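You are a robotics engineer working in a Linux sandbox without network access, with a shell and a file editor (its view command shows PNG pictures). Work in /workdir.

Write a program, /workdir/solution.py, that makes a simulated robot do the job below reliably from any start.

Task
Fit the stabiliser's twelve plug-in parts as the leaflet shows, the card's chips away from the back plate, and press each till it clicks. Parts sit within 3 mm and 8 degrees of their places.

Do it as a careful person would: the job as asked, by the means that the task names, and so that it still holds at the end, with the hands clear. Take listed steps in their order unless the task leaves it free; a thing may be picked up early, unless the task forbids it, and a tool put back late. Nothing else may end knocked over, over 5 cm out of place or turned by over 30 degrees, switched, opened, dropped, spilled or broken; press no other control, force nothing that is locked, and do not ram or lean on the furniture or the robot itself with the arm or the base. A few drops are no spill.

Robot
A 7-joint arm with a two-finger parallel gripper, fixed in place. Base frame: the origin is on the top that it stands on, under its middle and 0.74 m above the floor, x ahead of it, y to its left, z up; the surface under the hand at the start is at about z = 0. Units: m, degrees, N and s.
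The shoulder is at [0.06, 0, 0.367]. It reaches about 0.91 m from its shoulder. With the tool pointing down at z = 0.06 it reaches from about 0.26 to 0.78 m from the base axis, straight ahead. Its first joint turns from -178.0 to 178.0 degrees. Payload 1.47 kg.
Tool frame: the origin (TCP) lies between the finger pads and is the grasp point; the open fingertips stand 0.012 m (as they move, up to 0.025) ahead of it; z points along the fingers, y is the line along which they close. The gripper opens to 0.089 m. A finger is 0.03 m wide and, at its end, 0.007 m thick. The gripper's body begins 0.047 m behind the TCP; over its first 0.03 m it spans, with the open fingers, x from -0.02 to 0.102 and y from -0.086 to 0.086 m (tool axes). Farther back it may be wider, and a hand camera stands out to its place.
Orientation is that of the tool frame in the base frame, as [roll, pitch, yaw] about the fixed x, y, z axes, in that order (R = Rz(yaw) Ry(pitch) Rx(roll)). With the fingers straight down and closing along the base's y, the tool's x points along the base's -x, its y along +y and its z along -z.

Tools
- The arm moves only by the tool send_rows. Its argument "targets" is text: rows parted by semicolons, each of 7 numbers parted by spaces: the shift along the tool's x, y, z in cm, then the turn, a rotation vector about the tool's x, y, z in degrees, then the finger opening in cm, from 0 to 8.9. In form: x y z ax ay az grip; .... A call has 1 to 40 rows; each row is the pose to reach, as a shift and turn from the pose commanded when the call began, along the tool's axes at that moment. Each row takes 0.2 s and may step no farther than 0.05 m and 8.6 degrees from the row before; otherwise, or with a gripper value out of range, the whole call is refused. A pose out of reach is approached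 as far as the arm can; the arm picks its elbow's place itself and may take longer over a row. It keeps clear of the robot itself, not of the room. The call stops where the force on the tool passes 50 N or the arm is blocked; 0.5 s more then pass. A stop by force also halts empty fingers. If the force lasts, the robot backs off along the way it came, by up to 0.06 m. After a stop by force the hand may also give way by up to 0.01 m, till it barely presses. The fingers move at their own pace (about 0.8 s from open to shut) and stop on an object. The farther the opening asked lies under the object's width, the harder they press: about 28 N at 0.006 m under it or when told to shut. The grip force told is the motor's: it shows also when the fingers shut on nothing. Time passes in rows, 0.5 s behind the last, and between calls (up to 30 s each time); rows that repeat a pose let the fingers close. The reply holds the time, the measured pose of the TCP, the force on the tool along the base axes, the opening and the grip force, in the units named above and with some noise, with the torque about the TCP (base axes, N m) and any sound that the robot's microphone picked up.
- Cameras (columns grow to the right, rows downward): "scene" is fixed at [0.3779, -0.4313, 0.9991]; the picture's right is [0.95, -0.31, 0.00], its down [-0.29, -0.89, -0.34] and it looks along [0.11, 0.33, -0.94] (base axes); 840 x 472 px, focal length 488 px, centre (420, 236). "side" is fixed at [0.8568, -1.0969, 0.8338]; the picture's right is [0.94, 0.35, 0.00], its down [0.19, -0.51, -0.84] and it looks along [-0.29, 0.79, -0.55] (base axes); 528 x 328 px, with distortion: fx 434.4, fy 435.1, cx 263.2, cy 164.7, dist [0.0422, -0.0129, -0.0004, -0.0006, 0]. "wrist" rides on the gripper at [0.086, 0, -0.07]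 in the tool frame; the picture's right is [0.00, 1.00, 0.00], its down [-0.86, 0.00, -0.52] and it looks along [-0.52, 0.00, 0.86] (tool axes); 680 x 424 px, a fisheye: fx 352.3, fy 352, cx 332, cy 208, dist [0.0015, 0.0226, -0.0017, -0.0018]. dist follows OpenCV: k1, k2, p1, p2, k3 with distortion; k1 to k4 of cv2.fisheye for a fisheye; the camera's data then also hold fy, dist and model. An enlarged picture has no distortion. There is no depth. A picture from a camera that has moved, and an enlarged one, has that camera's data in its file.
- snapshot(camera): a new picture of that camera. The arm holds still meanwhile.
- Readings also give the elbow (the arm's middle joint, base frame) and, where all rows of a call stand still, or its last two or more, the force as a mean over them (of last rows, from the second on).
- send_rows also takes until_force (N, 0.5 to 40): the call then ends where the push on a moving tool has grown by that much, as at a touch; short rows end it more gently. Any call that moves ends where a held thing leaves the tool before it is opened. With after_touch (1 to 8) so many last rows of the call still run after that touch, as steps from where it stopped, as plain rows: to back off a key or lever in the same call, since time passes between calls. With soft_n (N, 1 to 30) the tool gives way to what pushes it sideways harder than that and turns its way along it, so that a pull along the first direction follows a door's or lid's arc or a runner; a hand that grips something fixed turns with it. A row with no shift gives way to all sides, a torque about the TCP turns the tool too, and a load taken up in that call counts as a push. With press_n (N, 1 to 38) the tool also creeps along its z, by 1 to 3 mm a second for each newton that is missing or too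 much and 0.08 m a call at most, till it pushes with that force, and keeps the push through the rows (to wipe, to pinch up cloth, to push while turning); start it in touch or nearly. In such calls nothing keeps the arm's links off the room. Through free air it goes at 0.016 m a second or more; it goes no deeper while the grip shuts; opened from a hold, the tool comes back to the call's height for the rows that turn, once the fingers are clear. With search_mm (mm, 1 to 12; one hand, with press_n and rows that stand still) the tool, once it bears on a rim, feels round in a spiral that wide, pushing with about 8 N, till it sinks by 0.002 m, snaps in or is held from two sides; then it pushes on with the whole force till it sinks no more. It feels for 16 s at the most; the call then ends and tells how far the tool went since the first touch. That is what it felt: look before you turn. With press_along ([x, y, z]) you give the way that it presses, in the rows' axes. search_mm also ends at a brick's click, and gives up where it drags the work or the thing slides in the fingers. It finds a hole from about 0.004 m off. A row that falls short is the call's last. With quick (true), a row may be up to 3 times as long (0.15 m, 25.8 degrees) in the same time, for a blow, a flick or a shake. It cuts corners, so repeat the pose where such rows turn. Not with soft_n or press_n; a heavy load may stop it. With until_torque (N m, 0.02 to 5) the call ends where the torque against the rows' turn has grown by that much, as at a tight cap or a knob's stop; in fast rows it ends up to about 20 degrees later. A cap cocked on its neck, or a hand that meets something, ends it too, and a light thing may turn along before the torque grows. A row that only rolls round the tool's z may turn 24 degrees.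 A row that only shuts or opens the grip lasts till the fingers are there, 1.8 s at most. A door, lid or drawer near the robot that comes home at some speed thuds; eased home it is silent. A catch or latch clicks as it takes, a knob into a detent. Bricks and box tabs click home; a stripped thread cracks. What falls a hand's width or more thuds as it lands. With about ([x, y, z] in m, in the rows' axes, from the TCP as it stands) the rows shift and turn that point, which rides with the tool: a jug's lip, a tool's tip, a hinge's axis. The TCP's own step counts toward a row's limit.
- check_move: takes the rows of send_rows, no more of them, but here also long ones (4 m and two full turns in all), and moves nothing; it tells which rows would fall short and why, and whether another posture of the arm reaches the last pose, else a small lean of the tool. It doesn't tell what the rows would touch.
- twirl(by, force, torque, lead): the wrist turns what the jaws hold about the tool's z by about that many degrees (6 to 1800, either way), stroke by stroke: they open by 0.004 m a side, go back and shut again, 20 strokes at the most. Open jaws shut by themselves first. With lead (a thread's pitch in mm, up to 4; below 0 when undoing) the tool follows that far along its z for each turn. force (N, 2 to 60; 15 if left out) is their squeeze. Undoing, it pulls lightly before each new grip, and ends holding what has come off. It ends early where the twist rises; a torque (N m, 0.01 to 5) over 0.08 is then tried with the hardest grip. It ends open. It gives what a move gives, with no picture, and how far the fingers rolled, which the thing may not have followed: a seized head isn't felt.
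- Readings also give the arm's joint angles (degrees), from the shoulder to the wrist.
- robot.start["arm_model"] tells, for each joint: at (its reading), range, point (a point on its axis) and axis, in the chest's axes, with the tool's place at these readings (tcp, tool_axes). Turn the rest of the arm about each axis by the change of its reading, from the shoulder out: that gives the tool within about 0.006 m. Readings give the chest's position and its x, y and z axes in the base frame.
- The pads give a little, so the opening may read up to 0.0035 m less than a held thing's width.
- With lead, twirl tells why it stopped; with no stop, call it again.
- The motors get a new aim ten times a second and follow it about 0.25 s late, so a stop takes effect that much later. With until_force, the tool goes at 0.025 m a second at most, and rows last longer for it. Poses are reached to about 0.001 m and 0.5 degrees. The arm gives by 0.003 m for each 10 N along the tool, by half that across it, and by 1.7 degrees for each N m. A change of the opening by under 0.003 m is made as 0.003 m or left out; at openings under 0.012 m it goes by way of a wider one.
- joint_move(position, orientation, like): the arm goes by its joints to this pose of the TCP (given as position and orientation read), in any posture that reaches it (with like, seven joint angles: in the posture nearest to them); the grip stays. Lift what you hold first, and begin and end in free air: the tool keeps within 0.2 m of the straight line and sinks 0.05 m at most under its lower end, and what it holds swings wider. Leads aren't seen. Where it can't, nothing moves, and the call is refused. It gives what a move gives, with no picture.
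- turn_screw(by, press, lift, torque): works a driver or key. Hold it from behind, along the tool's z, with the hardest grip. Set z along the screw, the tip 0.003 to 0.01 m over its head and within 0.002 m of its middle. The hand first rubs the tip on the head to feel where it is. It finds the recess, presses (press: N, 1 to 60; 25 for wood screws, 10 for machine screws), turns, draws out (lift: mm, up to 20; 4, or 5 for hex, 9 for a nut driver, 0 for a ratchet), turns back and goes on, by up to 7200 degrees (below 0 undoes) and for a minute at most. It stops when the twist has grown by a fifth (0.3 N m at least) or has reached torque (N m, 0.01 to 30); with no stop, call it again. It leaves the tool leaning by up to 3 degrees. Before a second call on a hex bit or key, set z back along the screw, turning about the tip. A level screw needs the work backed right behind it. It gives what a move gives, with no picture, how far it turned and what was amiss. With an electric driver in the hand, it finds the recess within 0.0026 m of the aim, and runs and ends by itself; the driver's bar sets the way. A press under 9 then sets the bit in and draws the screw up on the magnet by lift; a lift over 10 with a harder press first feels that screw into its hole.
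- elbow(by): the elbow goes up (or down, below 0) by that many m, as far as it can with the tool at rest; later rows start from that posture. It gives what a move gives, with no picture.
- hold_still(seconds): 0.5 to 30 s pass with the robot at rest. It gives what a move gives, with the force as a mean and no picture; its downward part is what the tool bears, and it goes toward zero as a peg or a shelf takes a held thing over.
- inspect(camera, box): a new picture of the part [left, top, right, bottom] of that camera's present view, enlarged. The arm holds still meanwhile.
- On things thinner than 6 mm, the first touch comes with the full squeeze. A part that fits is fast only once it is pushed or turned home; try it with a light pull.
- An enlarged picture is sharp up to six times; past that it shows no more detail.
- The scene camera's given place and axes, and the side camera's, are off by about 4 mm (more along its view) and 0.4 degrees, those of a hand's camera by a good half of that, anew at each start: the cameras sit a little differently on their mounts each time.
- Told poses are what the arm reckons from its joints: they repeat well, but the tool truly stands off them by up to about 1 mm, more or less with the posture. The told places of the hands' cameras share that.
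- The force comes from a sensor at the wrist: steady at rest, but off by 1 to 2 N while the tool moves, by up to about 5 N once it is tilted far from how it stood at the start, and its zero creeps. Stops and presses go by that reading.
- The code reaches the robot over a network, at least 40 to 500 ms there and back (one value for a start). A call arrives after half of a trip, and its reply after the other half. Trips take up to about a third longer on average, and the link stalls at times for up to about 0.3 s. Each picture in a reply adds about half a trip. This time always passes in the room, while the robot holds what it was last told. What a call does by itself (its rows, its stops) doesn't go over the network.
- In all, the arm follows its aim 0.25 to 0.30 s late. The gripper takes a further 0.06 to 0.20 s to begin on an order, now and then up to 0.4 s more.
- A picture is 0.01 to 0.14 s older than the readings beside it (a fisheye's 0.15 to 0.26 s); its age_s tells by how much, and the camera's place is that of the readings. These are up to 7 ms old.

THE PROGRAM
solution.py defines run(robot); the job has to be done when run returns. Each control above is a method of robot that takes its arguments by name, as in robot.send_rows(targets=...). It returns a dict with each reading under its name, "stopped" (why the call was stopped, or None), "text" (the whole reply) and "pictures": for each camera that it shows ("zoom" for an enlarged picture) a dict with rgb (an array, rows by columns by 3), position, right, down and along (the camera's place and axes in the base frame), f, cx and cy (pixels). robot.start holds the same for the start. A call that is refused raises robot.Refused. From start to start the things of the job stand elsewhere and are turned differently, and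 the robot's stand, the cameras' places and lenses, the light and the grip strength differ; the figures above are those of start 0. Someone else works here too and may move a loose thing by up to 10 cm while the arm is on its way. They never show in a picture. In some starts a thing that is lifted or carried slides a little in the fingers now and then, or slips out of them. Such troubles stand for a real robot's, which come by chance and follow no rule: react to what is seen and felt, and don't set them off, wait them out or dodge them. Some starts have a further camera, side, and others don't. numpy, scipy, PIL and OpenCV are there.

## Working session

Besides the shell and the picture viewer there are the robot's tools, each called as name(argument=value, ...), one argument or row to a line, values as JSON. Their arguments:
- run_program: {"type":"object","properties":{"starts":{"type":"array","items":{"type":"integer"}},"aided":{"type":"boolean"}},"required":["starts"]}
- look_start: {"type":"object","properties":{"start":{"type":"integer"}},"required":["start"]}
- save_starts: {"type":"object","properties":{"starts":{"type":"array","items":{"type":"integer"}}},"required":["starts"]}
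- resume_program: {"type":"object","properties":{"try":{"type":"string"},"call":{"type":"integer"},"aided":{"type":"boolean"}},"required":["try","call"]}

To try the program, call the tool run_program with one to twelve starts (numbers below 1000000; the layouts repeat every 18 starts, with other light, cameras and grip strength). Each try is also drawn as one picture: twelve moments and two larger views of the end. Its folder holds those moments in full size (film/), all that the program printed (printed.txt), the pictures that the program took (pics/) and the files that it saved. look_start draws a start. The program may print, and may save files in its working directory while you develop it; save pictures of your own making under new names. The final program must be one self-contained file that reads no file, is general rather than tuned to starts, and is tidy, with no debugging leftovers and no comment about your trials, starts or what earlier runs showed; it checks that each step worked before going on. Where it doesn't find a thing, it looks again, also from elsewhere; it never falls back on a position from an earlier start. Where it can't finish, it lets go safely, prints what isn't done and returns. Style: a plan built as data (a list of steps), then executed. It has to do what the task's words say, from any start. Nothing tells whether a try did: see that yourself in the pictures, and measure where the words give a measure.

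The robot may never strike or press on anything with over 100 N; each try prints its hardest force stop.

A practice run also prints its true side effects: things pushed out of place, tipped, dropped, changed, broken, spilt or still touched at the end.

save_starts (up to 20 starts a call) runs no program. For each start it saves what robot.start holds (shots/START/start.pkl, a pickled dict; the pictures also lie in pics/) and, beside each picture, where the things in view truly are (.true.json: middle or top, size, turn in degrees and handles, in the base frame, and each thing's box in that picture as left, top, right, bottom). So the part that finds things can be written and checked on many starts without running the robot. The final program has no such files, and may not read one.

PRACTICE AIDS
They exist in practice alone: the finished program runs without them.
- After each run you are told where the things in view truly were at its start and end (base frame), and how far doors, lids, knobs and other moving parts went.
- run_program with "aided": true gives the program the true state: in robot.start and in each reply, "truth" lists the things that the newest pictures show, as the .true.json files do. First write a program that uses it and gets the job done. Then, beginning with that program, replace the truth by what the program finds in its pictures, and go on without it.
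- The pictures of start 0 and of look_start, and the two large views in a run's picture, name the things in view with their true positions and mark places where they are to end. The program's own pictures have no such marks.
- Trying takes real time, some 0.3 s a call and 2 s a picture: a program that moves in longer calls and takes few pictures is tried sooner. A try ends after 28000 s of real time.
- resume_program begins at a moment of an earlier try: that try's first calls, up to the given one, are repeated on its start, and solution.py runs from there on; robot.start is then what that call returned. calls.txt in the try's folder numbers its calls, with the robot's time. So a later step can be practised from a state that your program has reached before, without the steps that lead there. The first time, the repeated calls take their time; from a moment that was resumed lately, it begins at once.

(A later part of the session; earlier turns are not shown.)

```bash
cd /workdir && wc -l src/*.py && cat src/10_geometry.py src/20_arm.py
```

```text
    71 src/10_geometry.py
    93 src/20_arm.py
    55 src/30_camera.py
    42 src/31_colours.py
   115 src/32_solids.py
   182 src/35_models.py
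   160 src/40_edges.py
    81 src/45_search.py
    70 src/50_room.py
   221 src/55_finding.py
   218 src/60_hand.py
    65 src/65_bench.py
   269 src/70_eyes.py
   242 src/80_grasps.py
   179 src/90_job.py
    30 src/99_run.py
  2093 total
"""Fit the stabiliser's twelve plug-in parts in the order of its leaflet.

Lengths are millimetres, angles degrees, poses 4x4 matrices.
"""
import contextlib
import functools
import itertools
from dataclasses import dataclass, field, replace

import cv2
import numpy as np
from scipy.ndimage import gaussian_filter1d
from scipy.spatial import ConvexHull
from scipy.spatial.transform import Rotation

# --------------------------------------------------------------------------- geometry

X, Y, Z = np.eye(3)


def pose(rotation=np.eye(3), position=(0, 0, 0)):
    T = np.eye(4)
    T[:3, :3], T[:3, 3] = rotation, position
    return T


def shift(x=0.0, y=0.0, z=0.0):
    return pose(position=(x, y, z))


def turn(axis, angle):
    return pose(Rotation.from_rotvec(np.multiply(axis, angle), degrees=True).as_matrix())


def inv(T):
    return np.linalg.inv(T)


def apply(T, points):
    return np.asarray(points, float) @ T[:3, :3].T + T[:3, 3]


def unit(v):
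    return v / np.maximum(np.linalg.norm(v, axis=-1, keepdims=True), 1e-12)


def twist(v):
    """Pose from a shift (v[:3]) and a rotation vector (v[3:])."""
    return pose(Rotation.from_rotvec(v[3:], degrees=True).as_matrix(), v[:3])


def untwist(T):
    return np.r_[T[:3, 3], Rotation.from_matrix(T[:3, :3]).as_rotvec(degrees=True)]


def apart(A, B):
    """Distance and angle between two poses."""
    v = untwist(inv(A) @ B)
    return np.linalg.norm(v[:3]), np.linalg.norm(v[3:])


def heading(v):
    return np.degrees(np.arctan2(v[..., 1], v[..., 0]))


def wrap(angle, period=360):
    return (angle + period / 2) % period - period / 2



DOWN = turn(X, 180)     # the tool pointing straight down

# --------------------------------------------------------------------------- the arm

ARM_RADIUS = 70
LEAST_ELBOW = 29    # the elbow is kept bent at least that far


class Arm:
    """Kinematics, built from the robot's own description of its joints."""

    def __init__(self, start):
        model = start["arm_model"]
        chest = pose(np.array(start["chest axes"]).T, np.array(start["chest position"]) * 1000)
        self.points = apply(chest, np.array(model["point"]) * 1000)
        self.axes = unit(np.array(model["axis"]) @ chest[:3, :3].T)
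        axes = Rotation.from_matrix(np.array(model["tool_axes"]).T).as_matrix()
        self.tool = chest @ pose(axes, np.array(model["tcp"]) * 1000)
        self.at = np.array(model["at"])
        self.low, self.high = np.array(model["range"]).T
        self.shoulder = self.points[1]

    def forward(self, q):
        """Tool poses, joint points and joint axes for rows of joint angles."""
        q = np.atleast_2d(q)
        R, p = np.tile(np.eye(3), (len(q), 1, 1)), np.zeros((len(q), 3))
        points, axes = [], []
        for j, angle in enumerate(np.radians(q - self.at).T):
            points.append(R @ self.points[j] + p)
            axes.append(R @ self.axes[j])
            K = np.cross(np.eye(3), self.axes[j])
            s, c = np.sin(angle)[:, None, None], np.cos(angle)[:, None, None]
            R = R @ (np.eye(3) + s * K + (1 - c) * (K @ K))
            p = points[-1] - R @ self.points[j]
        T = np.tile(np.eye(4), (len(q), 1, 1))
        T[:, :3, :3], T[:, :3, 3] = R, p
        return T @ self.tool, np.stack(points, 1), np.stack(axes, 1)

    def follow(self, targets, q, rounds=25, tidy=0.0):
        """Joint angles near q that reach the targets, and whether they do."""
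        q = np.array(np.broadcast_to(q, (len(targets), 7)), float)
        for left in range(rounds, -1, -1):
            T, points, axes = self.forward(q)
            spin = Rotation.from_matrix(targets[:, :3, :3] @ T[:, :3, :3].transpose(0, 2, 1))
            error = np.hstack([(targets - T)[:, :3, 3] / 300, spin.as_rotvec()])
            if not left:
                break
            J = np.dstack([np.cross(axes, T[:, None, :3, 3] - points) / 300, axes])
            P = J @ np.linalg.inv(J.transpose(0, 2, 1) @ J + 1e-3 * np.eye(6))
            wish = np.radians(np.clip(q, self.low + 30, self.high - 30) - q) * 2
            wish[:, 2] -= np.radians(q[:, 2])
            wish *= tidy if left > 5 else 0
            error = error - (wish[:, None] @ J)[:, 0]
            step = np.degrees((P @ error[..., None])[..., 0] + wish)
            step /= np.maximum(1, np.abs(step).max(1, keepdims=True) / 25)
            q = np.clip(q + step, self.low + 6, self.high - 6)
            q[:, 3] = np.maximum(q[:, 3], LEAST_ELBOW)
        return q, np.abs(error).max(1) < 1e-3

    def solve(self, targets):
        """An elbow-up posture for each target, and how awkward it is (inf: out of reach)."""
        q, strain = self.solve_from(targets, 60)
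        awkward = np.flatnonzero(strain > 1.5)
        if len(awkward):    # the wrist may bend the other way
            other, its_strain = self.solve_from(targets[awkward], -50)
            better = its_strain < strain[awkward]
            q[awkward[better]], strain[awkward[better]] = other[better], its_strain[better]
        return q, strain

    def solve_from(self, targets, wrist_bend):
        wrist = targets[:, :3, 3] - 250 * targets[:, :3, 2] - self.shoulder
        q = np.tile([0.0, 20, 0, 100, 0, wrist_bend, 0], (len(targets), 1))
        q[:, 0] = heading(wrist)
        seeded = self.forward(q)[0]
        relative = seeded[:, :3, :3].transpose(0, 2, 1) @ targets[:, :3, :3]
        roll = relative[:, 1, 0] - relative[:, 0, 1], relative[:, 0, 0] + relative[:, 1, 1]
        q[:, 6] = np.clip(np.degrees(np.arctan2(*roll)), -160, 160)
        q, reached = self.follow(targets, q, tidy=0.4)
        return q, np.where(reached, self.strain(q), np.inf)

    def strain(self, q):
        """How awkward postures are (inf: the elbow is not up)."""
        near_limit = np.maximum(0, 25 - np.minimum(q - self.low, self.high - q)).sum(1)
        strain = near_limit / 10 + np.abs(q[:, 2]) / 30 + np.maximum(0, 50 - q[:, 3]) / 10
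        strain += np.maximum(0, 20 - np.abs(q[:, 5])) / 10 + np.maximum(0, np.abs(q[:, 4]) - 70) / 40
        return np.where(np.abs(q[:, 2]) < 50, strain, np.inf)

    def balls(self, q):
        """Centres of balls (radius ARM_RADIUS) that fill the arm from the elbow to the wrist."""
        points = self.forward(q)[1]
        elbow, wrist, flange = points[:, 3], points[:, 4], points[:, 6]
        forearm = [elbow + (wrist - elbow) * t for t in np.linspace(0, 1, 6)]
        return np.stack(forearm + [(wrist + flange) / 2], 1)
```

```bash
cd /workdir && cat src/80_grasps.py
```

```text
# --------------------------------------------------------------------------- choosing a grasp

HOVER = 45      # how far over a grasp the tool comes and goes
SHORT = 5       # how far over its seat a part may be let go, to be pressed home with the fingertips


@functools.lru_cache(None)
def grasps(part, axis, width):
    """Tool poses, in the part's frame, that close on it along an axis, and how poor each hold is."""
    points, normals, _, areas = part.body.surface(1.2)
    along = points[:, axis] - (width / 2 if axis == 2 else 0)
    face = (np.abs(along + width / 2) < 0.35) & (normals[:, axis] < -0.9)
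    proud = np.abs(along) > width / 2 + 0.5
    middle = np.array([0, 0, width / 2 if axis == 2 else np.average(points[face, 2], weights=areas[face])])
    closing = (turn(Z, 90), np.eye(4), turn(X, 90))[axis]
    side, depth = (a.reshape(-1, 1) for a in np.meshgrid(np.arange(-20, 21, 4), np.arange(-14, 20)))

    def under_pad(local, margin):
        across, behind = np.abs(local[:, 0] - side), depth - local[:, 2]
        return (across < PAD_WIDTH / 2 + margin) & (behind > -margin) & (behind < PAD_LENGTH + margin)

    tools, costs = [], []
    for yaw, lean in itertools.product((0, 180), range(-180, 180, 5)):
        frame = shift(*middle) @ closing @ turn(Z, yaw) @ turn(Y, lean) @ DOWN
        local = apply(inv(frame), points)
        touched = under_pad(local[face], -0.2 if axis in part.edges else -1) * areas[face]
        share = np.minimum(touched.sum(1) / min(areas[face].sum(), 160), 1)
        patch = touched @ points[face] / np.maximum(touched.sum(1, keepdims=True), 1e-9)
        off_middle = np.linalg.norm(np.delete(patch - middle, axis, 1), axis=1)
        cost = 2.5 * (1 - share) + 30 * np.maximum(0.25 - share, 0) + off_middle / 12
        cost += np.abs(side[:, 0]) / 16 + np.maximum(depth[:, 0] - 10, 0) / 10
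        if part.axis not in (None, axis) and abs(frame[part.axis, 2]) < 0.7:
            cost += 2 * np.maximum(1 - depth[:, 0], 0)      # pads short of its middle squeeze a round part out
        for i in np.flatnonzero((share > 0.08) & ~under_pad(local[proud], 5).any(1)):
            tools.append(frame @ shift(side[i, 0], 0, depth[i, 0] - tip(width)))
            costs.append(cost[i])
    return np.array(tools), np.array(costs)


@dataclass
class Move:
    """One way of taking a part from where it lies to somewhere else."""
    cost: float
    width: float
    spin: np.ndarray        # the part's pose is first turned by this
    grasp: np.ndarray       # the tool in the part's frame
    target: np.ndarray      # the part's pose at the end
    take_opening: float
    leave_opening: float
    kind: str = ""


class Planner:
    """Picks the next move for a part: into its socket if a grasp allows that, else a step towards it."""
    SPACINGS = ((16, 3, 0.0), (10, 2, 0.5), (6, 1, 1.3))    # opening to spare, margin beside it, cost

    def __init__(self, arm, bench):
        self.arm, self.bench = arm, bench
        self.last_move = None
        self.shunned = []       # tool poses that have led to trouble

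    @staticmethod
    def plausible(tools, width):
        """Which tool poses keep the gripper off a bare table."""
        rise = tools[..., 2, :]
        lowest = rise[..., 3] + tip(width) * rise[..., 2] - PAD_WIDTH / 2 * np.abs(rise[..., 0])
        return (np.abs(rise[..., 1]) < 0.6) & (rise[..., 0] > -0.67) & (rise[..., 2] < -0.35) & (lowest > 0)

    def strain(self, tools, room):
        """How awkward it is for the arm to come down to each pose (inf: impossible)."""
        arm, hovers = self.arm, shift(z=HOVER) @ tools
        kinds = np.round(tools[:, :3] * [20, 20, 20, 0.02]).reshape(len(tools), -1)
        _, first, kind = np.unique(kinds, axis=0, return_index=True, return_inverse=True)
        kind, (above, strain) = kind.ravel(), arm.solve(hovers[first])
        below, reached = arm.follow(tools[first], above, rounds=6)
        strain = np.where(reached & (room.arm_gap(arm, below) > 10), strain, np.inf)[kind]
        stretched = np.flatnonzero(np.minimum(above, below)[kind, 3] < 75)
        if len(stretched):  # near the end of its reach, one pose cannot stand for those like it
            above, up = arm.follow(hovers[stretched], above[kind[stretched]], rounds=6)
            below, down = arm.follow(tools[stretched], below[kind[stretched]], rounds=6)
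            possible = up & down & (np.minimum(above, below)[:, 3] > LEAST_ELBOW + 1.5)
            strain[stretched] = np.where(possible & (room.arm_gap(arm, below) > 10), arm.strain(above), np.inf)
        return strain

    def rate(self, poses, tools, width, room, extras=0.0):
        """For each grasp: its least cost among the part's poses, that pose's index and the opening."""
        placings = (poses[:, None] @ tools).reshape(-1, 4, 4)
        cost, opening = np.full(len(placings), np.inf), np.zeros(len(placings))
        left = np.flatnonzero(self.plausible(placings, width))
        for spare, margin, price in self.SPACINGS:
            if len(left):
                gap = room.gap(placings[left], (width, width + spare), margin, stride=15)
                if (gap > 0.7).any():
                    gap[gap > 0.7] = room.gap(placings[left[gap > 0.7]], (width, width + spare), margin)
                price = np.where(gap > 0.7, price + 0.4 * np.maximum(3 - gap, 0), np.inf)
                better = price < cost[left]
                cost[left[better]], opening[left[better]] = price[better], width + spare
                left = left[gap < 2]
        free = np.flatnonzero(np.isfinite(cost))
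        if len(free):
            cost[free] += self.strain(placings[free], room) / 2
        for tool in self.shunned:
            cost += 1.5 * ((np.linalg.norm(placings[:, :3, 3] - tool[:3, 3], axis=1) < 15)
                           & ((placings[:, :3, :3] * tool[:3, :3]).sum((1, 2)) > 2.9))
        cost, opening = cost.reshape(len(poses), -1) + np.reshape(extras, (-1, 1)), opening.reshape(len(poses), -1)
        which = cost.argmin(0)
        return cost.min(0), which, opening[which, np.arange(len(tools))]

    def best(self, part, start, targets, room, bound, extras=0.0, lean_limit=180, by_edges=False):
        """The cheapest move from the start to any of the targets, if there is one below the bound."""
        choice, extras = None, np.broadcast_to(extras, len(targets))
        for axis, width in (part.widths | part.edges if by_edges else part.widths).items():
            tools, cost = grasps(part, axis, width)
            starts = levelled(part, start) @ part.spins
            starts, level = starts[most_level(starts, axis)], np.abs(targets[:, 2, axis]) < 0.05
            if axis == part.axis:   # rolling it comes to the same as leaning the tool
                starts, level = starts[:1], level & (np.abs(targets[:, 2, 2]) > 0.999)
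            if not level.any():
                continue
            ends, least = targets[level], extras[level].min()
            at_end = ends[:, None] @ tools
            lean = np.degrees(np.arccos(np.clip(-at_end[..., 2, 2], -1, 1))).min(0)
            cost = cost + lean / min(lean_limit, 90)
            use = self.plausible(starts[:, None] @ tools, width).any(0) & self.plausible(at_end, width).any(0)
            order = np.flatnonzero(use & (lean < lean_limit))
            order = order[np.argsort(cost[order])]
            for batch in np.array_split(order, len(order) // 100 + 1):
                if not len(batch) or cost[batch[0]] + least + 0.3 > bound:
                    break
                take, spin, take_opening = self.rate(starts, tools[batch], width, room)
                total = cost[batch] + take
                hopeful = np.flatnonzero(total + least < bound)
                if len(hopeful):
                    leave, end, leave_opening = self.rate(ends, tools[batch[hopeful]], width, room, extras[level])
                    k = (total[hopeful] + leave).argmin()
                    i = hopeful[k]
                    if total[i] + leave[k] < bound:
                        bound = total[i] + leave[k]
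                        choice = Move(bound, width, inv(start) @ starts[spin[i]], tools[batch[i]],
                                      ends[end[k]], take_opening[i], leave_opening[k])
        return choice

    def work_spot(self, part):
        """A free place on the table in front of the job board, at a handy reach."""
        spots = np.array([self.bench.at(x, y, 0) for x in range(-240, 241, 40) for y in (-250, -290)])
        cost = np.abs(np.linalg.norm(spots, axis=1) - 500)
        for other in self.bench.parts:
            if other is not part and other.pose is not None:
                cost += 10 * np.maximum(120 - np.linalg.norm(spots - other.place, axis=1), 0)
        return spots[cost.argmin()]

    def set_down(self, part, attitudes):
        """Poses of the part at the work spot; the attitudes' x points away from the robot."""
        spot = self.work_spot(part)
        poses = shift(*spot) @ turn(Z, heading(spot)) @ np.array(attitudes)
        poses[:, :2, 3] += spot[:2] - place_all(poses, part.body.middle[None])[:, 0, :2]
        poses[:, 2, 3] -= place_all(poses, part.body.points)[..., 2].min(1)
        return poses

    def perches(self, part, room):
        """Poses of a flat part, the same side up, across a nest: there its edges stand free."""
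        flat = turn(X, np.copysign(90, part.pose[2, 1])) @ shift(*-part.body.middle)
        poses = np.array([self.bench.chassis @ shift(*perch) @ turn(Z, yaw) @ flat
                          for perch in PERCHES for yaw in range(0, 360, 45)])
        poses[:, 2, 3] -= room.headroom(place_all(poses, cloud(part.body, 2)), 0).min(1)
        return poses

    def learn(self, failed):
        """Take note that a move has failed, at the given tool pose if that may be to blame."""
        self.last_move = None
        if failed is not None:
            self.shunned.append(failed)

    def next_move(self, part):
        room = self.bench.room(part)
        seats = self.bench.chassis @ part.seat @ part.spins
        short = shift(z=SHORT) @ seats
        choice = None

        def consider(kind, targets, detour, **options):
            nonlocal choice
            detour += 6 * (kind != "seat" and self.last_move in ((part, kind), (part, "upright")))
            move = self.best(part, part.pose, targets, room, (choice.cost if choice else 40) - detour, **options)
            if move:
                choice = replace(move, cost=move.cost + detour, kind=kind)

        def onward(poses, targets, bound, **options):
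            moves = (self.best(part, T, targets, room, bound, **options) for T in poses)
            return [move.cost if move else bound + 4 for move in moves]

        def all_round(rests):
            return self.set_down(part, [turn(Z, yaw) @ rest for rest in rests for yaw in range(0, 360, 30)])

        def poor():
            return not choice or choice.cost > 12.5

        consider("seat", seats, 0, lean_limit=12)
        consider("seat", short, 2.5, lean_limit=12)
        if part.edges:      # it cannot stand on the table
            aslant = dict(lean_limit=45, by_edges=True)
            consider("seat", short, 7, **aslant)
            if poor():
                perches = self.perches(part, room)
                consider("lying", perches, 8, extras=onward(perches, short, 8, **aslant), by_edges=True)
        else:
            upright = all_round([np.eye(4)])
            consider("upright", upright, 5)
            consider("upright", all_round(tipped(part.body, np.eye(4))), 7.5)
            if poor():
                for rest in distinct(part, [turn(Y, -90) @ turn(Z, roll) for roll in (0, 90, 180, 270)], 15):
                    extras = onward(all_round([rest]), upright, 6)
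                    consider("lying", all_round([rest]), 10, extras=extras)
                    consider("lying", all_round(tipped(part.body, rest)), 12.5, extras=extras * 4)
            if not choice:
                consider("moved", all_round([turn(X, 180)]), 15)
        if not choice:
            raise Trouble("the fingers cannot get at it")
        self.last_move = part, choice.kind
        return choice


def tipped(body, rest):
    """Four attitudes, each tipped a little, from which a body falls back to the given one."""
    points = apply(rest, body.points - body.middle)
    foot = points[points[:, 2] < points[:, 2].min() + 0.3]
    return [turn(np.cross(Z, way), min(0.4 * np.degrees(np.arctan2((foot @ way).max(), -foot[0, 2])), 20)) @ rest
            for way in (X, -X, Y, -Y)]


def levelled(part, T):
    """A part's pose; a round one is rolled so that its y is level."""
    if part.axis is None or abs(T[2, part.axis]) > 0.95:
        return T
    rolls = T @ np.array([turn(np.eye(3)[part.axis], roll) for roll in np.arange(0, 180, 0.25)])
    return rolls[np.abs(rolls[:, 2, 1]).argmin()]


def most_level(poses, axis):
    """In which of the poses the axis is nearest to level."""
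    slopes = np.abs(poses[:, 2, axis])
    return slopes < slopes.min() + 0.05
```

```bash
cd /workdir && cat src/90_job.py src/99_run.py
```

```text
# --------------------------------------------------------------------------- handling the parts


def over(tool, height):
    """The tool drawn back, as nearly upward as lets the fingers slide off what is between them."""
    closing = tool[:3, 1]
    return shift(*height * unit(Z - closing[2] * closing)) @ tool


class Fitter:
    """Moves the parts from where they lie into their sockets."""

    def __init__(self, robot, parts):
        self.hand = Hand(robot)
        self.bench = Bench(parts)
        self.eyes = Eyes(self.hand, self.bench)
        self.planner = Planner(self.hand.arm, self.bench)
        self.held = None    # the pose, in the tool's frame, of the part between the fingers

    def fit(self, part):
        """Get a part into its socket, with as many new holds and new tries as that takes."""
        troubles = []
        part.fitted, self.planner.shunned = False, []
        for _ in range(24):
            tool = None
            try:
                if len(troubles) > 1 and troubles[-1] == troubles[-2]:
                    self.eyes.survey()
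                self.eyes.locate(part)
                if self.bench.in_mouth(part):
                    return self.press_home(part)
                move = self.planner.next_move(part)
                tool = part.pose @ move.spin @ move.grasp
                self.pick(part, move)
                tool = move.target @ move.grasp
                if move.kind == "seat":
                    return self.insert(part, move)
                self.put_down(part, move.target, move.leave_opening)
            except (Trouble, self.hand.robot.Refused) as trouble:
                print(f"{part.name}: {trouble}")
                troubles.append(str(trouble))
                if part.pose is None and tool is not None:
                    part.last_seen = self.hand.pose[:3, 3]
                self.planner.learn(None if isinstance(trouble, Dropped) else tool)
                self.let_go(part)
                if troubles.count(troubles[-1]) > 4:
                    raise
        raise Trouble("no hold on it suits its socket")

    def pick(self, part, move):
        hand = self.hand
        hand.travel(over(part.pose @ move.spin @ move.grasp, HOVER), self.bench.room(), move.take_opening)
        self.eyes.glance(part)
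        tool = part.pose @ move.spin @ move.grasp
        hand.line(over(tool, 30), pace=10)
        if not hand.line(over(tool, 2), pace=4, until_force=5):
            raise Trouble("the fingers met something on their way down")
        hand.home_in(over(tool, 2))
        short, heights = hand.aim @ inv(hand.pose), (1.3, 0.6, 0, 0)
        if move.width in part.edges.values():   # so thin that the fingertips have to feel for what it lies on
            hand.fingers(move.width + 5)
            heights = np.arange(1.5, -2.5, -0.3)
        hand.through([short @ over(tool, height) for height in heights], until_force=3)
        hand.fingers(0)
        off = untwist(inv(hand.pose) @ tool)
        if not -min(3.8, move.width - 0.6) < hand.opening - move.width < 1.5:
            raise Trouble("the fingers did not close on it")
        self.held = twist(off * [1, 0, 1, 0, 1, 0]) @ inv(move.grasp)
        part.pose = None
        hand.line(over(hand.aim, 25), pace=6)

    def carry(self, part, target):
        self.hand.travel(target @ inv(self.held), self.bench.room(), load=apply(self.held, cloud(part.body, 4)))

    def height(self, seat):
        """How far the held part stands over a pose."""
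        return (self.hand.pose @ self.held)[2, 3] - seat[2, 3]

    def release(self, part, opening):
        part.pose = self.hand.pose @ self.held
        self.held = None
        self.hand.fingers(opening)
        self.hand.line(over(self.hand.aim, HOVER), pace=10)

    def put_down(self, part, target, opening):
        hand = self.hand
        self.carry(part, shift(z=20) @ target)
        tool = target @ inv(self.held)
        hand.through([shift(z=z) @ tool for z in (*range(17, 2, -3), *np.arange(3, -8, -0.4))], until_force=2.5)
        self.release(part, opening)
        part.pose = fallen_flat(part.body, part.pose)

    def insert(self, part, move):
        hand = self.hand
        spin = pose((inv(self.bench.chassis @ part.seat) @ move.target)[:3, :3])
        clicks, short = hand.clicks, move.target[2, 3] - (self.bench.chassis @ part.seat)[2, 3]
        for _ in range(2):
            self.carry(part, shift(z=part.travel + 14) @ self.bench.chassis @ part.seat @ spin)
            self.held = self.eyes.in_hand(part, self.held)
            seat = self.eyes.socket(part, self.held) @ part.seat @ spin
            mouth = shift(z=part.travel + 3) @ seat @ inv(self.held)
            if hand.line(mouth, pace=4, until_force=5):
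                hand.home_in(mouth)
            self.push_in(part, seat, max(short, 2.5))
            if hand.clicks > clicks or self.height(seat) < part.travel - 2:
                break
            hand.line(shift(z=12) @ hand.aim, pace=4)
        else:
            raise Trouble("it does not go into its socket")
        self.release(part, move.leave_opening)
        if hand.clicks == clicks:
            return self.press_home(part)
        self.confirm(part)

    def push_in(self, part, seat, near_enough):
        """Lower the held part into its socket and press, until it clicks or goes no deeper."""
        hand, clicks = self.hand, self.hand.clicks
        hand.line(shift(z=-part.travel - 7) @ hand.aim, pace=1.5, until_force=9)
        for on_rim in (self.height(seat) > part.travel - 2, True):
            if on_rim and hand.clicks == clicks:
                hand.feel_in(24)
            if hand.clicks == clicks:
                hand.press(26)
            if hand.clicks > clicks or self.height(seat) < near_enough or on_rim:
                return

    def press_home(self, part):
        """Press a part that stands in its socket's mouth down with the shut fingertips."""
        hand, bench = self.hand, self.bench
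        top = apply(part.seat, part.body.middle + Z * (part.body.high - part.body.middle))
        tools = np.array([bench.chassis @ shift(*top) @ turn(Z, yaw) @ DOWN @ shift(z=-tip(0))
                          for yaw in range(0, 360, 45)])
        room = bench.room(part)
        cost = self.planner.rate(np.eye(4)[None], tools, 0, room)[0]
        if not np.isfinite(cost.min()):
            raise Trouble("the fingertips cannot get at it")
        tool = tools[cost.argmin()]
        clicks = hand.clicks
        hand.travel(shift(z=part.travel + 20) @ tool, bench.room(), grip=0)
        hand.line(tool, pace=2, until_force=3)
        hand.press(34)
        height = hand.pose[2, 3] - tool[2, 3]
        hand.line(shift(z=HOVER) @ hand.aim, pace=10)
        hand.fingers(60)
        if hand.clicks == clicks and abs(height) > 1.3:
            raise Trouble("it does not click home")
        self.confirm(part)

    def confirm(self, part):
        part.pose = self.bench.chassis @ part.seat
        if not self.eyes.seated(part):
            raise Trouble("it is not seen in its place")
        part.fitted = True

    def let_go(self, part):
        """After trouble: put down what the fingers still hold, and draw them back."""
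        hand = self.hand
        if self.held is not None and hand.opening > 0.6:
            with contextlib.suppress(Trouble):
                hand.line(shift(z=25) @ hand.aim, pace=6)
                attitudes = [turn(Z, yaw) @ pose((hand.pose @ self.held)[:3, :3]) for yaw in range(0, 360, 30)]
                targets = self.planner.set_down(part, attitudes)
                effort = self.eyes.effort(shift(z=80) @ targets @ inv(self.held), self.bench.room())
                return self.put_down(part, targets[effort.argmin()], hand.opening + 12)
        with contextlib.suppress(Trouble):
            if self.held is not None and hand.opening > 0.6:
                hand.line(shift(z=-hand.aim[2, 3]) @ hand.aim, pace=4, until_force=3)
                self.release(part, hand.opening + 6)
        self.held = None
        with contextlib.suppress(Trouble):
            hand.fingers(hand.opening + 6)
            hand.line(over(hand.aim, max(110 - hand.aim[2, 3], 10)), pace=10)

    def check(self):
        """See that every part still sits in its place, and fit again any that does not."""
        for part in self.eyes.missing():
            self.fit(part)



# --------------------------------------------------------------------------- the job


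def make_plan(fitter, parts):
    """The job as a list of steps: what each is called, and the action that does it."""
    return [
        ("find the stabiliser", fitter.eyes.calibrate),
        ("look over the loose parts", fitter.eyes.survey),
        *((f"fit the {part.name}", functools.partial(fitter.fit, part)) for part in parts),
        ("check the finished board", fitter.check),
        ("take the hand clear", fitter.eyes.park),
    ]


def run(robot):
    parts = leaflet_parts()
    fitter = Fitter(robot, parts)
    plan = make_plan(fitter, parts)
    for number, (name, action) in enumerate(plan):
        try:
            action()
        except (Trouble, robot.Refused) as trouble:
            print(f"Could not {name}: {trouble}.")
            print("Not done:", "; ".join(name for name, _ in plan[number:]))
            with contextlib.suppress(Trouble, robot.Refused):
                fitter.hand.line(shift(z=max(250 - fitter.hand.aim[2, 3], 0)) @ fitter.hand.aim)
            return
    print("All twelve parts are fitted.")
```

```bash
cd /workdir && cat src/60_hand.py src/65_bench.py src/50_room.py
```

```text
# --------------------------------------------------------------------------- driving the robot


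class Trouble(Exception):
    """A step did not go as it should; it may be tried again."""


class FellShort(Trouble):
    """The arm has not got where it was sent."""


class Dropped(Trouble):
    """The fingers have lost what they held."""


def in_rows(way, pace=25.0):
    """Evenly spaced poses along a way, at most `pace` mm and 6.5 degrees apart."""
    legs = [untwist(inv(A) @ B) for A, B in zip(way, way[1:])]
    lengths = [max(np.linalg.norm(v[:3]) / pace, np.linalg.norm(v[3:]) / 6.5, 1e-6) for v in legs]
    marks = np.cumsum([0] + lengths)
    stops = np.interp(np.linspace(0, marks[-1], int(marks[-1]) + 2)[1:-1], marks, range(len(way)))
    return [way[int(s)] @ twist(legs[int(s)] * (s % 1)) for s in stops] + [way[-1]]


class Hand:
    """The robot's controls in base-frame poses, with the latest readings."""

    def __init__(self, robot):
        self.robot, start = robot, robot.start
        self.arm = Arm(start)
        self.lenses = start["pictures"]
        self.clicks = 0
        self.note(start)
        self.told_mount = inv(self.pose) @ camera_pose(self.lenses["wrist"])
        self.camera_error = {name: np.eye(4) for name in self.lenses}
        self.gains = {name: np.ones(3) for name in self.lenses}
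        self.aim, self.grip = self.pose, self.opening

    @property
    def mount(self):
        return self.told_mount @ self.camera_error["wrist"]

    def note(self, reply):
        spin = Rotation.from_euler("xyz", reply["orientation"], degrees=True)
        self.pose = pose(spin.as_matrix(), np.array(reply["position"]) * 1000)
        self.joints = np.array(reply["joint angles"])
        self.force = np.array(reply["wrist_force"])
        self.opening, self.squeeze = reply["width"] * 1000, reply["grip_force"]
        self.stopped = reply["stopped"]
        self.clicks += any(sound in str(reply.get("heard")) for sound in ("snap", "click"))
        if "left the tool" in str(self.stopped):
            self.aim = self.pose
            raise Dropped("it slipped out of the fingers")

    def send(self, poses, grip=None, **options):
        """One call of rows through the given poses."""
        self.grip = self.grip if grip is None else float(np.clip(grip, 0, 89))
        steps = [untwist(inv(self.aim) @ T) * [.1, .1, .1, 1, 1, 1] for T in poses]
        rows = ";".join(" ".join(f"{v:.4f}" for v in (*step, self.grip / 10)) for step in steps)
        self.note(self.robot.send_rows(targets=rows, **options))
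        distance, angle = apart(poses[-1], self.pose)
        loaded = self.stopped or "press_n" in options or distance > 2 or angle > 1.5
        self.aim = self.pose if loaded else poses[-1] @ twist(0.2 * untwist(inv(poses[-1]) @ self.pose))

    def through(self, rows, grip=None, **options):
        """Rows, in as few calls as they allow; True if nothing stopped them."""
        while rows:
            near = itertools.takewhile(lambda T: apart(self.aim, T)[1] < 120, rows[:40])
            count = max(len(list(near)), 1)
            self.send(rows[:count], grip, **options)
            if self.stopped:
                return False
            distance, angle = apart(self.pose, rows[count - 1])
            if distance > 8 or angle > 5:
                raise FellShort("the arm fell short of its aim")
            rows = rows[count:] and in_rows([self.aim, rows[count]], 45) + rows[count + 1:]
        return True

    def line(self, target, grip=None, pace=25.0, **options):
        return self.through(in_rows([self.aim, target], pace), grip, **options)

    def travel(self, target, room, grip=None, load=None):
        """Go to the target by a way that clears the room, and rest there; load: points that ride along."""
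        openings = sorted((self.opening, self.opening if grip is None else grip))
        lowest = gripper_clouds(*map(round, openings))[0] if load is None else load

        def clearance(q):
            tools = self.arm.forward(q)[0]
            points = place_all(tools, lowest)
            gaps = [room.gap(tools, openings, 12), room.arm_gap(self.arm, q), room.headroom(points, 12).min(1)]
            if apart(tools[0], tools[-1])[0] > 120:     # something may have been put down unseen
                gaps.append(points[..., 2].min(1) - (55 if load is None else 28))
            return np.min(gaps, 0)

        (joints,), (strain,) = self.arm.solve(target[None])
        if not np.isfinite(strain):
            raise Trouble("the arm does not reach there")
        q = np.linspace(self.joints, joints, int(np.abs(joints - self.joints).max() / 1.5) + 2)
        straight = np.flatnonzero(np.abs(q[:, 5]) < 15)
        if len(straight) and 0 < straight[0] and straight[-1] < len(q) - 1:    # pass that in the arm's plane
            q[:, 4] = np.interp(range(len(q)), [0, *straight[[0, -1]], len(q) - 1], [q[0, 4], 0, 0, q[-1, 4]])
        try:
            self.glide(target, q, clearance(q), grip, 40 if load is None else 25)
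            if np.abs(joints - self.joints).max() > 25:
                self.swing(target, joints, clearance, grip)
        except FellShort:
            if not self.swing(target, joints, clearance, grip):
                raise
        self.settle()

    def glide(self, target, q, gap, grip, pace):
        """Follow in rows the way that the joint angles q make, lifted wherever the gap under it is small."""
        if gap.min() < -300:
            raise Trouble("there is no free way there")
        path = self.arm.forward(q)[0]
        path[0], path[-1] = self.aim, target
        along = np.cumsum([0] + [max(d, 2 * a) for d, a in map(apart, path[:-1], path[1:])])
        beyond = np.maximum(np.abs(along[:, None] - along) - 15, 0)
        path[:, 2, 3] = np.maximum(path[:, 2, 3], np.where(
            gap < 14, path[:, 2, 3] + 14 - gap - 0.6 * beyond, -np.inf).max(1))
        if apart(self.aim, path[0])[0] > 1:
            self.go(in_rows([self.aim, path[0]]))
        rows = in_rows([self.aim, *path[1:]], pace)
        if apart(path[-1], target)[0] > 1:
            rows += [path[-1]] + in_rows([path[-1], target], 15)
        self.go(rows + [target], grip)

    def swing(self, target, joints, clearance, grip):
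        """Go by the joints, in which rows let the posture stray, as high as need be; False if that cannot be."""
        for rise in (0, 40, 90, 160):
            ends = shift(z=rise) @ np.array([self.aim, target])
            q, reached = self.arm.follow(ends, [self.joints, joints])
            if reached.all() and clearance(np.linspace(*q, 60)).min() > 10:
                if rise or grip not in (None, self.grip):
                    self.go(in_rows([self.aim, ends[0]]), grip)
                angles = Rotation.from_matrix(ends[1, :3, :3]).as_euler("xyz", degrees=True)
                try:
                    self.note(self.robot.joint_move(position=(ends[1, :3, 3] / 1000).tolist(),
                                                    orientation=angles.tolist(), like=q[1].tolist()))
                except self.robot.Refused:
                    if rise:
                        self.go(in_rows([self.aim, shift(z=-rise) @ ends[0]], 15))
                    return False
                self.aim = self.pose if self.stopped else ends[1]
                if self.stopped:
                    raise Trouble(f"the arm was stopped on its way: {self.stopped}")
                if rise:
                    self.go(in_rows([self.aim, target], 15))
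                return True
        return False

    def go(self, rows, grip=None):
        if not self.through(rows, grip):
            raise Trouble(f"the arm was stopped on its way: {self.stopped}")

    def home_in(self, target):
        """Take out what the arm has fallen short of a pose nearby."""
        for _ in range(2):
            distance, angle = apart(self.pose, target)
            if distance < 0.5 and angle < 0.4:
                break
            self.send([self.aim @ inv(self.pose) @ target] * 2)

    def fingers(self, opening):
        self.send([self.aim] * 2, opening)

    def push(self, way, force, rows, **options):
        self.send([self.aim] * rows, press_n=force, press_along=(unit(way) @ self.aim[:3, :3]).tolist(), **options)

    def ease_off(self):
        """Give way to whatever load is left on the tool."""
        for _ in range(3):
            if np.linalg.norm(self.force) > 5:
                self.push(-self.force, 1, 5)

    def press(self, force):
        """Push down until a click, with that force at most, then ease off."""
        way = -Z - 0.4 * unit(self.aim[:3, 3] * [1, 1, 0])      # inwards, as the arm gives outwards
        clicks = self.clicks
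        for share, rows in ((0.55, 6), (1, 8)):
            if self.clicks == clicks:
                self.push(way, share * force, rows)
        self.push(way, 1, 5)
        self.ease_off()

    def feel_in(self, force):
        """Feel round on a rim for the hole, and push the held part into it."""
        self.push(-Z, force, 8, search_mm=4)
        self.ease_off()

    def settle(self):
        self.note(self.robot.hold_still(seconds=0.5))

    def look(self, points=None, camera="wrist"):
        """An enlarged picture that holds the given points."""
        lens, error = self.lenses[camera], self.camera_error[camera]
        low, high = np.zeros(2), np.array(lens["rgb"].shape[1::-1])
        if points is not None:
            place = self.pose @ self.mount if camera == "wrist" else camera_pose(lens) @ error
            pixels = raw_pixels(lens, place, points)
            middle = (pixels.min(0) + pixels.max(0)) / 2
            half = np.maximum(np.ptp(pixels, axis=0) / 2, 40)
            low, high = np.maximum(middle - half, low), np.minimum(middle + half, high)
        if (high - low).min() < 20:
            raise Trouble("the place is out of the camera's view")
        picture = self.robot.inspect(camera=camera, box=[int(v) for v in (*low, *high)])["pictures"]["zoom"]
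        view = View(balanced(picture["rgb"], self.gains[camera]), camera_pose(picture) @ error, picture["f"],
                    np.array([picture["cx"], picture["cy"]]))
        view.robot = [(body, self.pose) for body in fingers(*[round(self.opening)] * 2)]
        if camera == "wrist":
            view.tool = pose((view.pose @ inv(self.mount))[:3, :3], self.pose[:3, 3])
            view.pose = view.tool @ self.mount
        else:
            joints = self.arm.forward(self.joints)[1][0]
            view.robot += [(HAND, self.pose)] + [(ARM_PIECE, shift(*point)) for a, b in zip(joints, joints[1:])
                                                 for point in np.linspace(a, b, 4)]
        return view

# --------------------------------------------------------------------------- what stands where


def ball(point, radius):
    return np.asarray(point) + radius * np.vstack([np.eye(3), -np.eye(3)])


def fallen_flat(body, T):
    """The pose, tipped about the body's lowest point until it lies flat."""
    points, up = apply(T, body.points), T[:3, np.abs(T[2, :3]).argmax()]
    foot, up = points[points[:, 2].argmin()], up * np.sign(up[2])
    return shift(*foot) @ turn(unit(np.cross(up, Z)), np.degrees(np.arccos(min(up[2], 1)))) @ shift(*-foot) @ T


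class Bench:
    """The chassis and the parts, as far as they are known."""

    def __init__(self, parts):
        self.parts = parts
        self.chassis = self.bare_room = self.walled_room = None

    def set_chassis(self, chassis):
        self.chassis = chassis
        for part in self.parts:
            if part.fitted:
                part.pose = chassis @ part.seat
        self.bare_room = Room(chassis, self.scenery())
        self.walled_room = self.bare_room.plus([(WALL, chassis), (STAND, np.eye(4))])

    def at(self, x, y, z):
        return apply(self.chassis, (x, y, z))

    def ground(self, points):
        """The height of the surface under the points; narrow things do not count."""
        around = points[:, None] + level_grid((-14, 15), (-14, 15), 0, 7).reshape(-1, 3)
        under = around[..., 2] - self.bare_room.headroom(around, 0)
        on_mat = self.bare_room.headroom(points * [1, 1, 0], 0) < -5
        return np.where(on_mat, np.maximum(np.percentile(under, 30, axis=1, method="lower"), MAT), 0)

    def rested(self, body, T):
        """The pose, set flat on the surface under it if it nearly lies so."""
        middle, flat = apply(T, body.middle), fallen_flat(body, T)
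        flat = shift(*middle - apply(flat, body.middle)) @ flat
        drop = apply(flat, body.points)[:, 2].min() - self.ground(middle[None])[0]
        return shift(z=-drop) @ flat if abs(drop) < 1.5 and apart(T, flat)[1] < 2 else T

    def in_mouth(self, part):
        """Whether the part stands upright in or on its own socket."""
        seat = self.chassis @ part.seat
        off = part.place - apply(seat, part.body.middle)
        return np.hypot(*off[:2]) < 2.5 and off[2] < part.travel + 1 and part.angle(seat, part.pose) < 12

    def scenery(self):
        return [(body, self.chassis) for body in SCENERY]

    def placed_parts(self, without=None):
        return [(p.body, p.pose) for p in self.parts if p.pose is not None and p is not without]

    def room(self, without=None):
        return self.walled_room.plus(self.placed_parts(without))

    def in_sight(self, view, without=None):
        """All that a view may show: (body, pose) pairs."""
        return [*self.scenery(), (STAND, np.eye(4)), (POLE, np.eye(4)), *self.placed_parts(without), *view.robot]

# --------------------------------------------------------------------------- clearance


def cloud(body, spacing):
    """Points that cover the faces and edges of a body."""
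    lines = [np.linspace(a, b, int(np.linalg.norm(b - a) / spacing) + 2) for a, b in body.edges]
    points = np.vstack([*lines, body.surface(spacing * 1.5)[0]])
    return points[np.unique(np.round(points / spacing * 1.5), axis=0, return_index=True)[1]]


@functools.lru_cache(None)
def gripper_clouds(narrow, wide):
    """The gripper's pads, finely, and the rest of it, coarsely."""
    pads, links = fingers(narrow, wide)
    return cloud(pads, 2.5), np.vstack([cloud(links, 10), cloud(HAND, 12)])


def place_all(poses, points):
    return points.astype(np.float32) @ poses[:, :3, :3].transpose(0, 2, 1).astype(np.float32) \
        + poses[:, None, :3, 3].astype(np.float32)


class Room:
    """The height of whatever stands at each square millimetre around the chassis."""
    CORNER, SIZE = np.array([-700, -500]), np.array([1400, 950])

    def __init__(self, chassis, things, heights=None):
        self.chassis, self.widened = chassis, {}
        self.heights = np.zeros(self.SIZE, np.float32) if heights is None else heights.copy()
        for body, T in things:
            for solid in body.solids:
                self.draw(solid.moved(shift(*-self.CORNER) @ inv(chassis) @ T))

    def plus(self, things):
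        return Room(self.chassis, things, self.heights)

    def draw(self, solid):
        low = np.clip(np.floor(solid.points[:, :2].min(0)), 0, self.SIZE - 1).astype(int)
        high = np.clip(np.ceil(solid.points[:, :2].max(0)), 0, self.SIZE - 1).astype(int) + 1
        x, y = np.mgrid[low[0]:high[0], low[1]:high[1]]
        inside = np.zeros(x.shape, np.uint8)
        corners = np.round(solid.points[:, 1::-1] - low[::-1]).astype(np.int32)
        cv2.fillConvexPoly(inside, cv2.convexHull(corners), 1)
        top = np.full(x.shape, solid.points[:, 2].max())
        for a, b, c, d in solid.planes[solid.planes[:, 2] > 0.3]:
            top = np.minimum(top, -(a * x + b * y + d) / c)
        self.heights[x, y] = np.maximum(self.heights[x, y], top * inside)

    def headroom(self, points, margin):
        """Height of points over all that lies within `margin` of them sideways."""
        if margin not in self.widened:
            disc = cv2.getStructuringElement(cv2.MORPH_ELLIPSE if 1 < margin < 8 else cv2.MORPH_RECT,
                                             (2 * margin + 1,) * 2)
            self.widened[margin] = cv2.dilate(self.heights, disc)
        back = inv(self.chassis).astype(np.float32)
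        local = points @ back[:3, :3].T + back[:3, 3]
        cell = np.clip(np.rint(local[..., :2]).astype(np.int32) - self.CORNER, 0, self.SIZE - 1)
        return local[..., 2] - self.widened[margin][cell[..., 0], cell[..., 1]]

    def gap(self, tools, openings, margin=1, stride=1):
        """How far the gripper could sink from each pose, keeping `margin` from things beside it."""
        pads, rest = (points[::stride] for points in gripper_clouds(*map(round, openings)))
        gaps = [np.minimum(self.headroom(place_all(some, pads), margin).min(1),
                           self.headroom(place_all(some, rest), margin + 7).min(1) - 3)
                for some in np.array_split(tools, len(tools) // 500 + 1)]
        return np.concatenate(gaps)

    def arm_gap(self, arm, joints):
        return self.headroom(arm.balls(joints), ARM_RADIUS).min(1) - ARM_RADIUS
```

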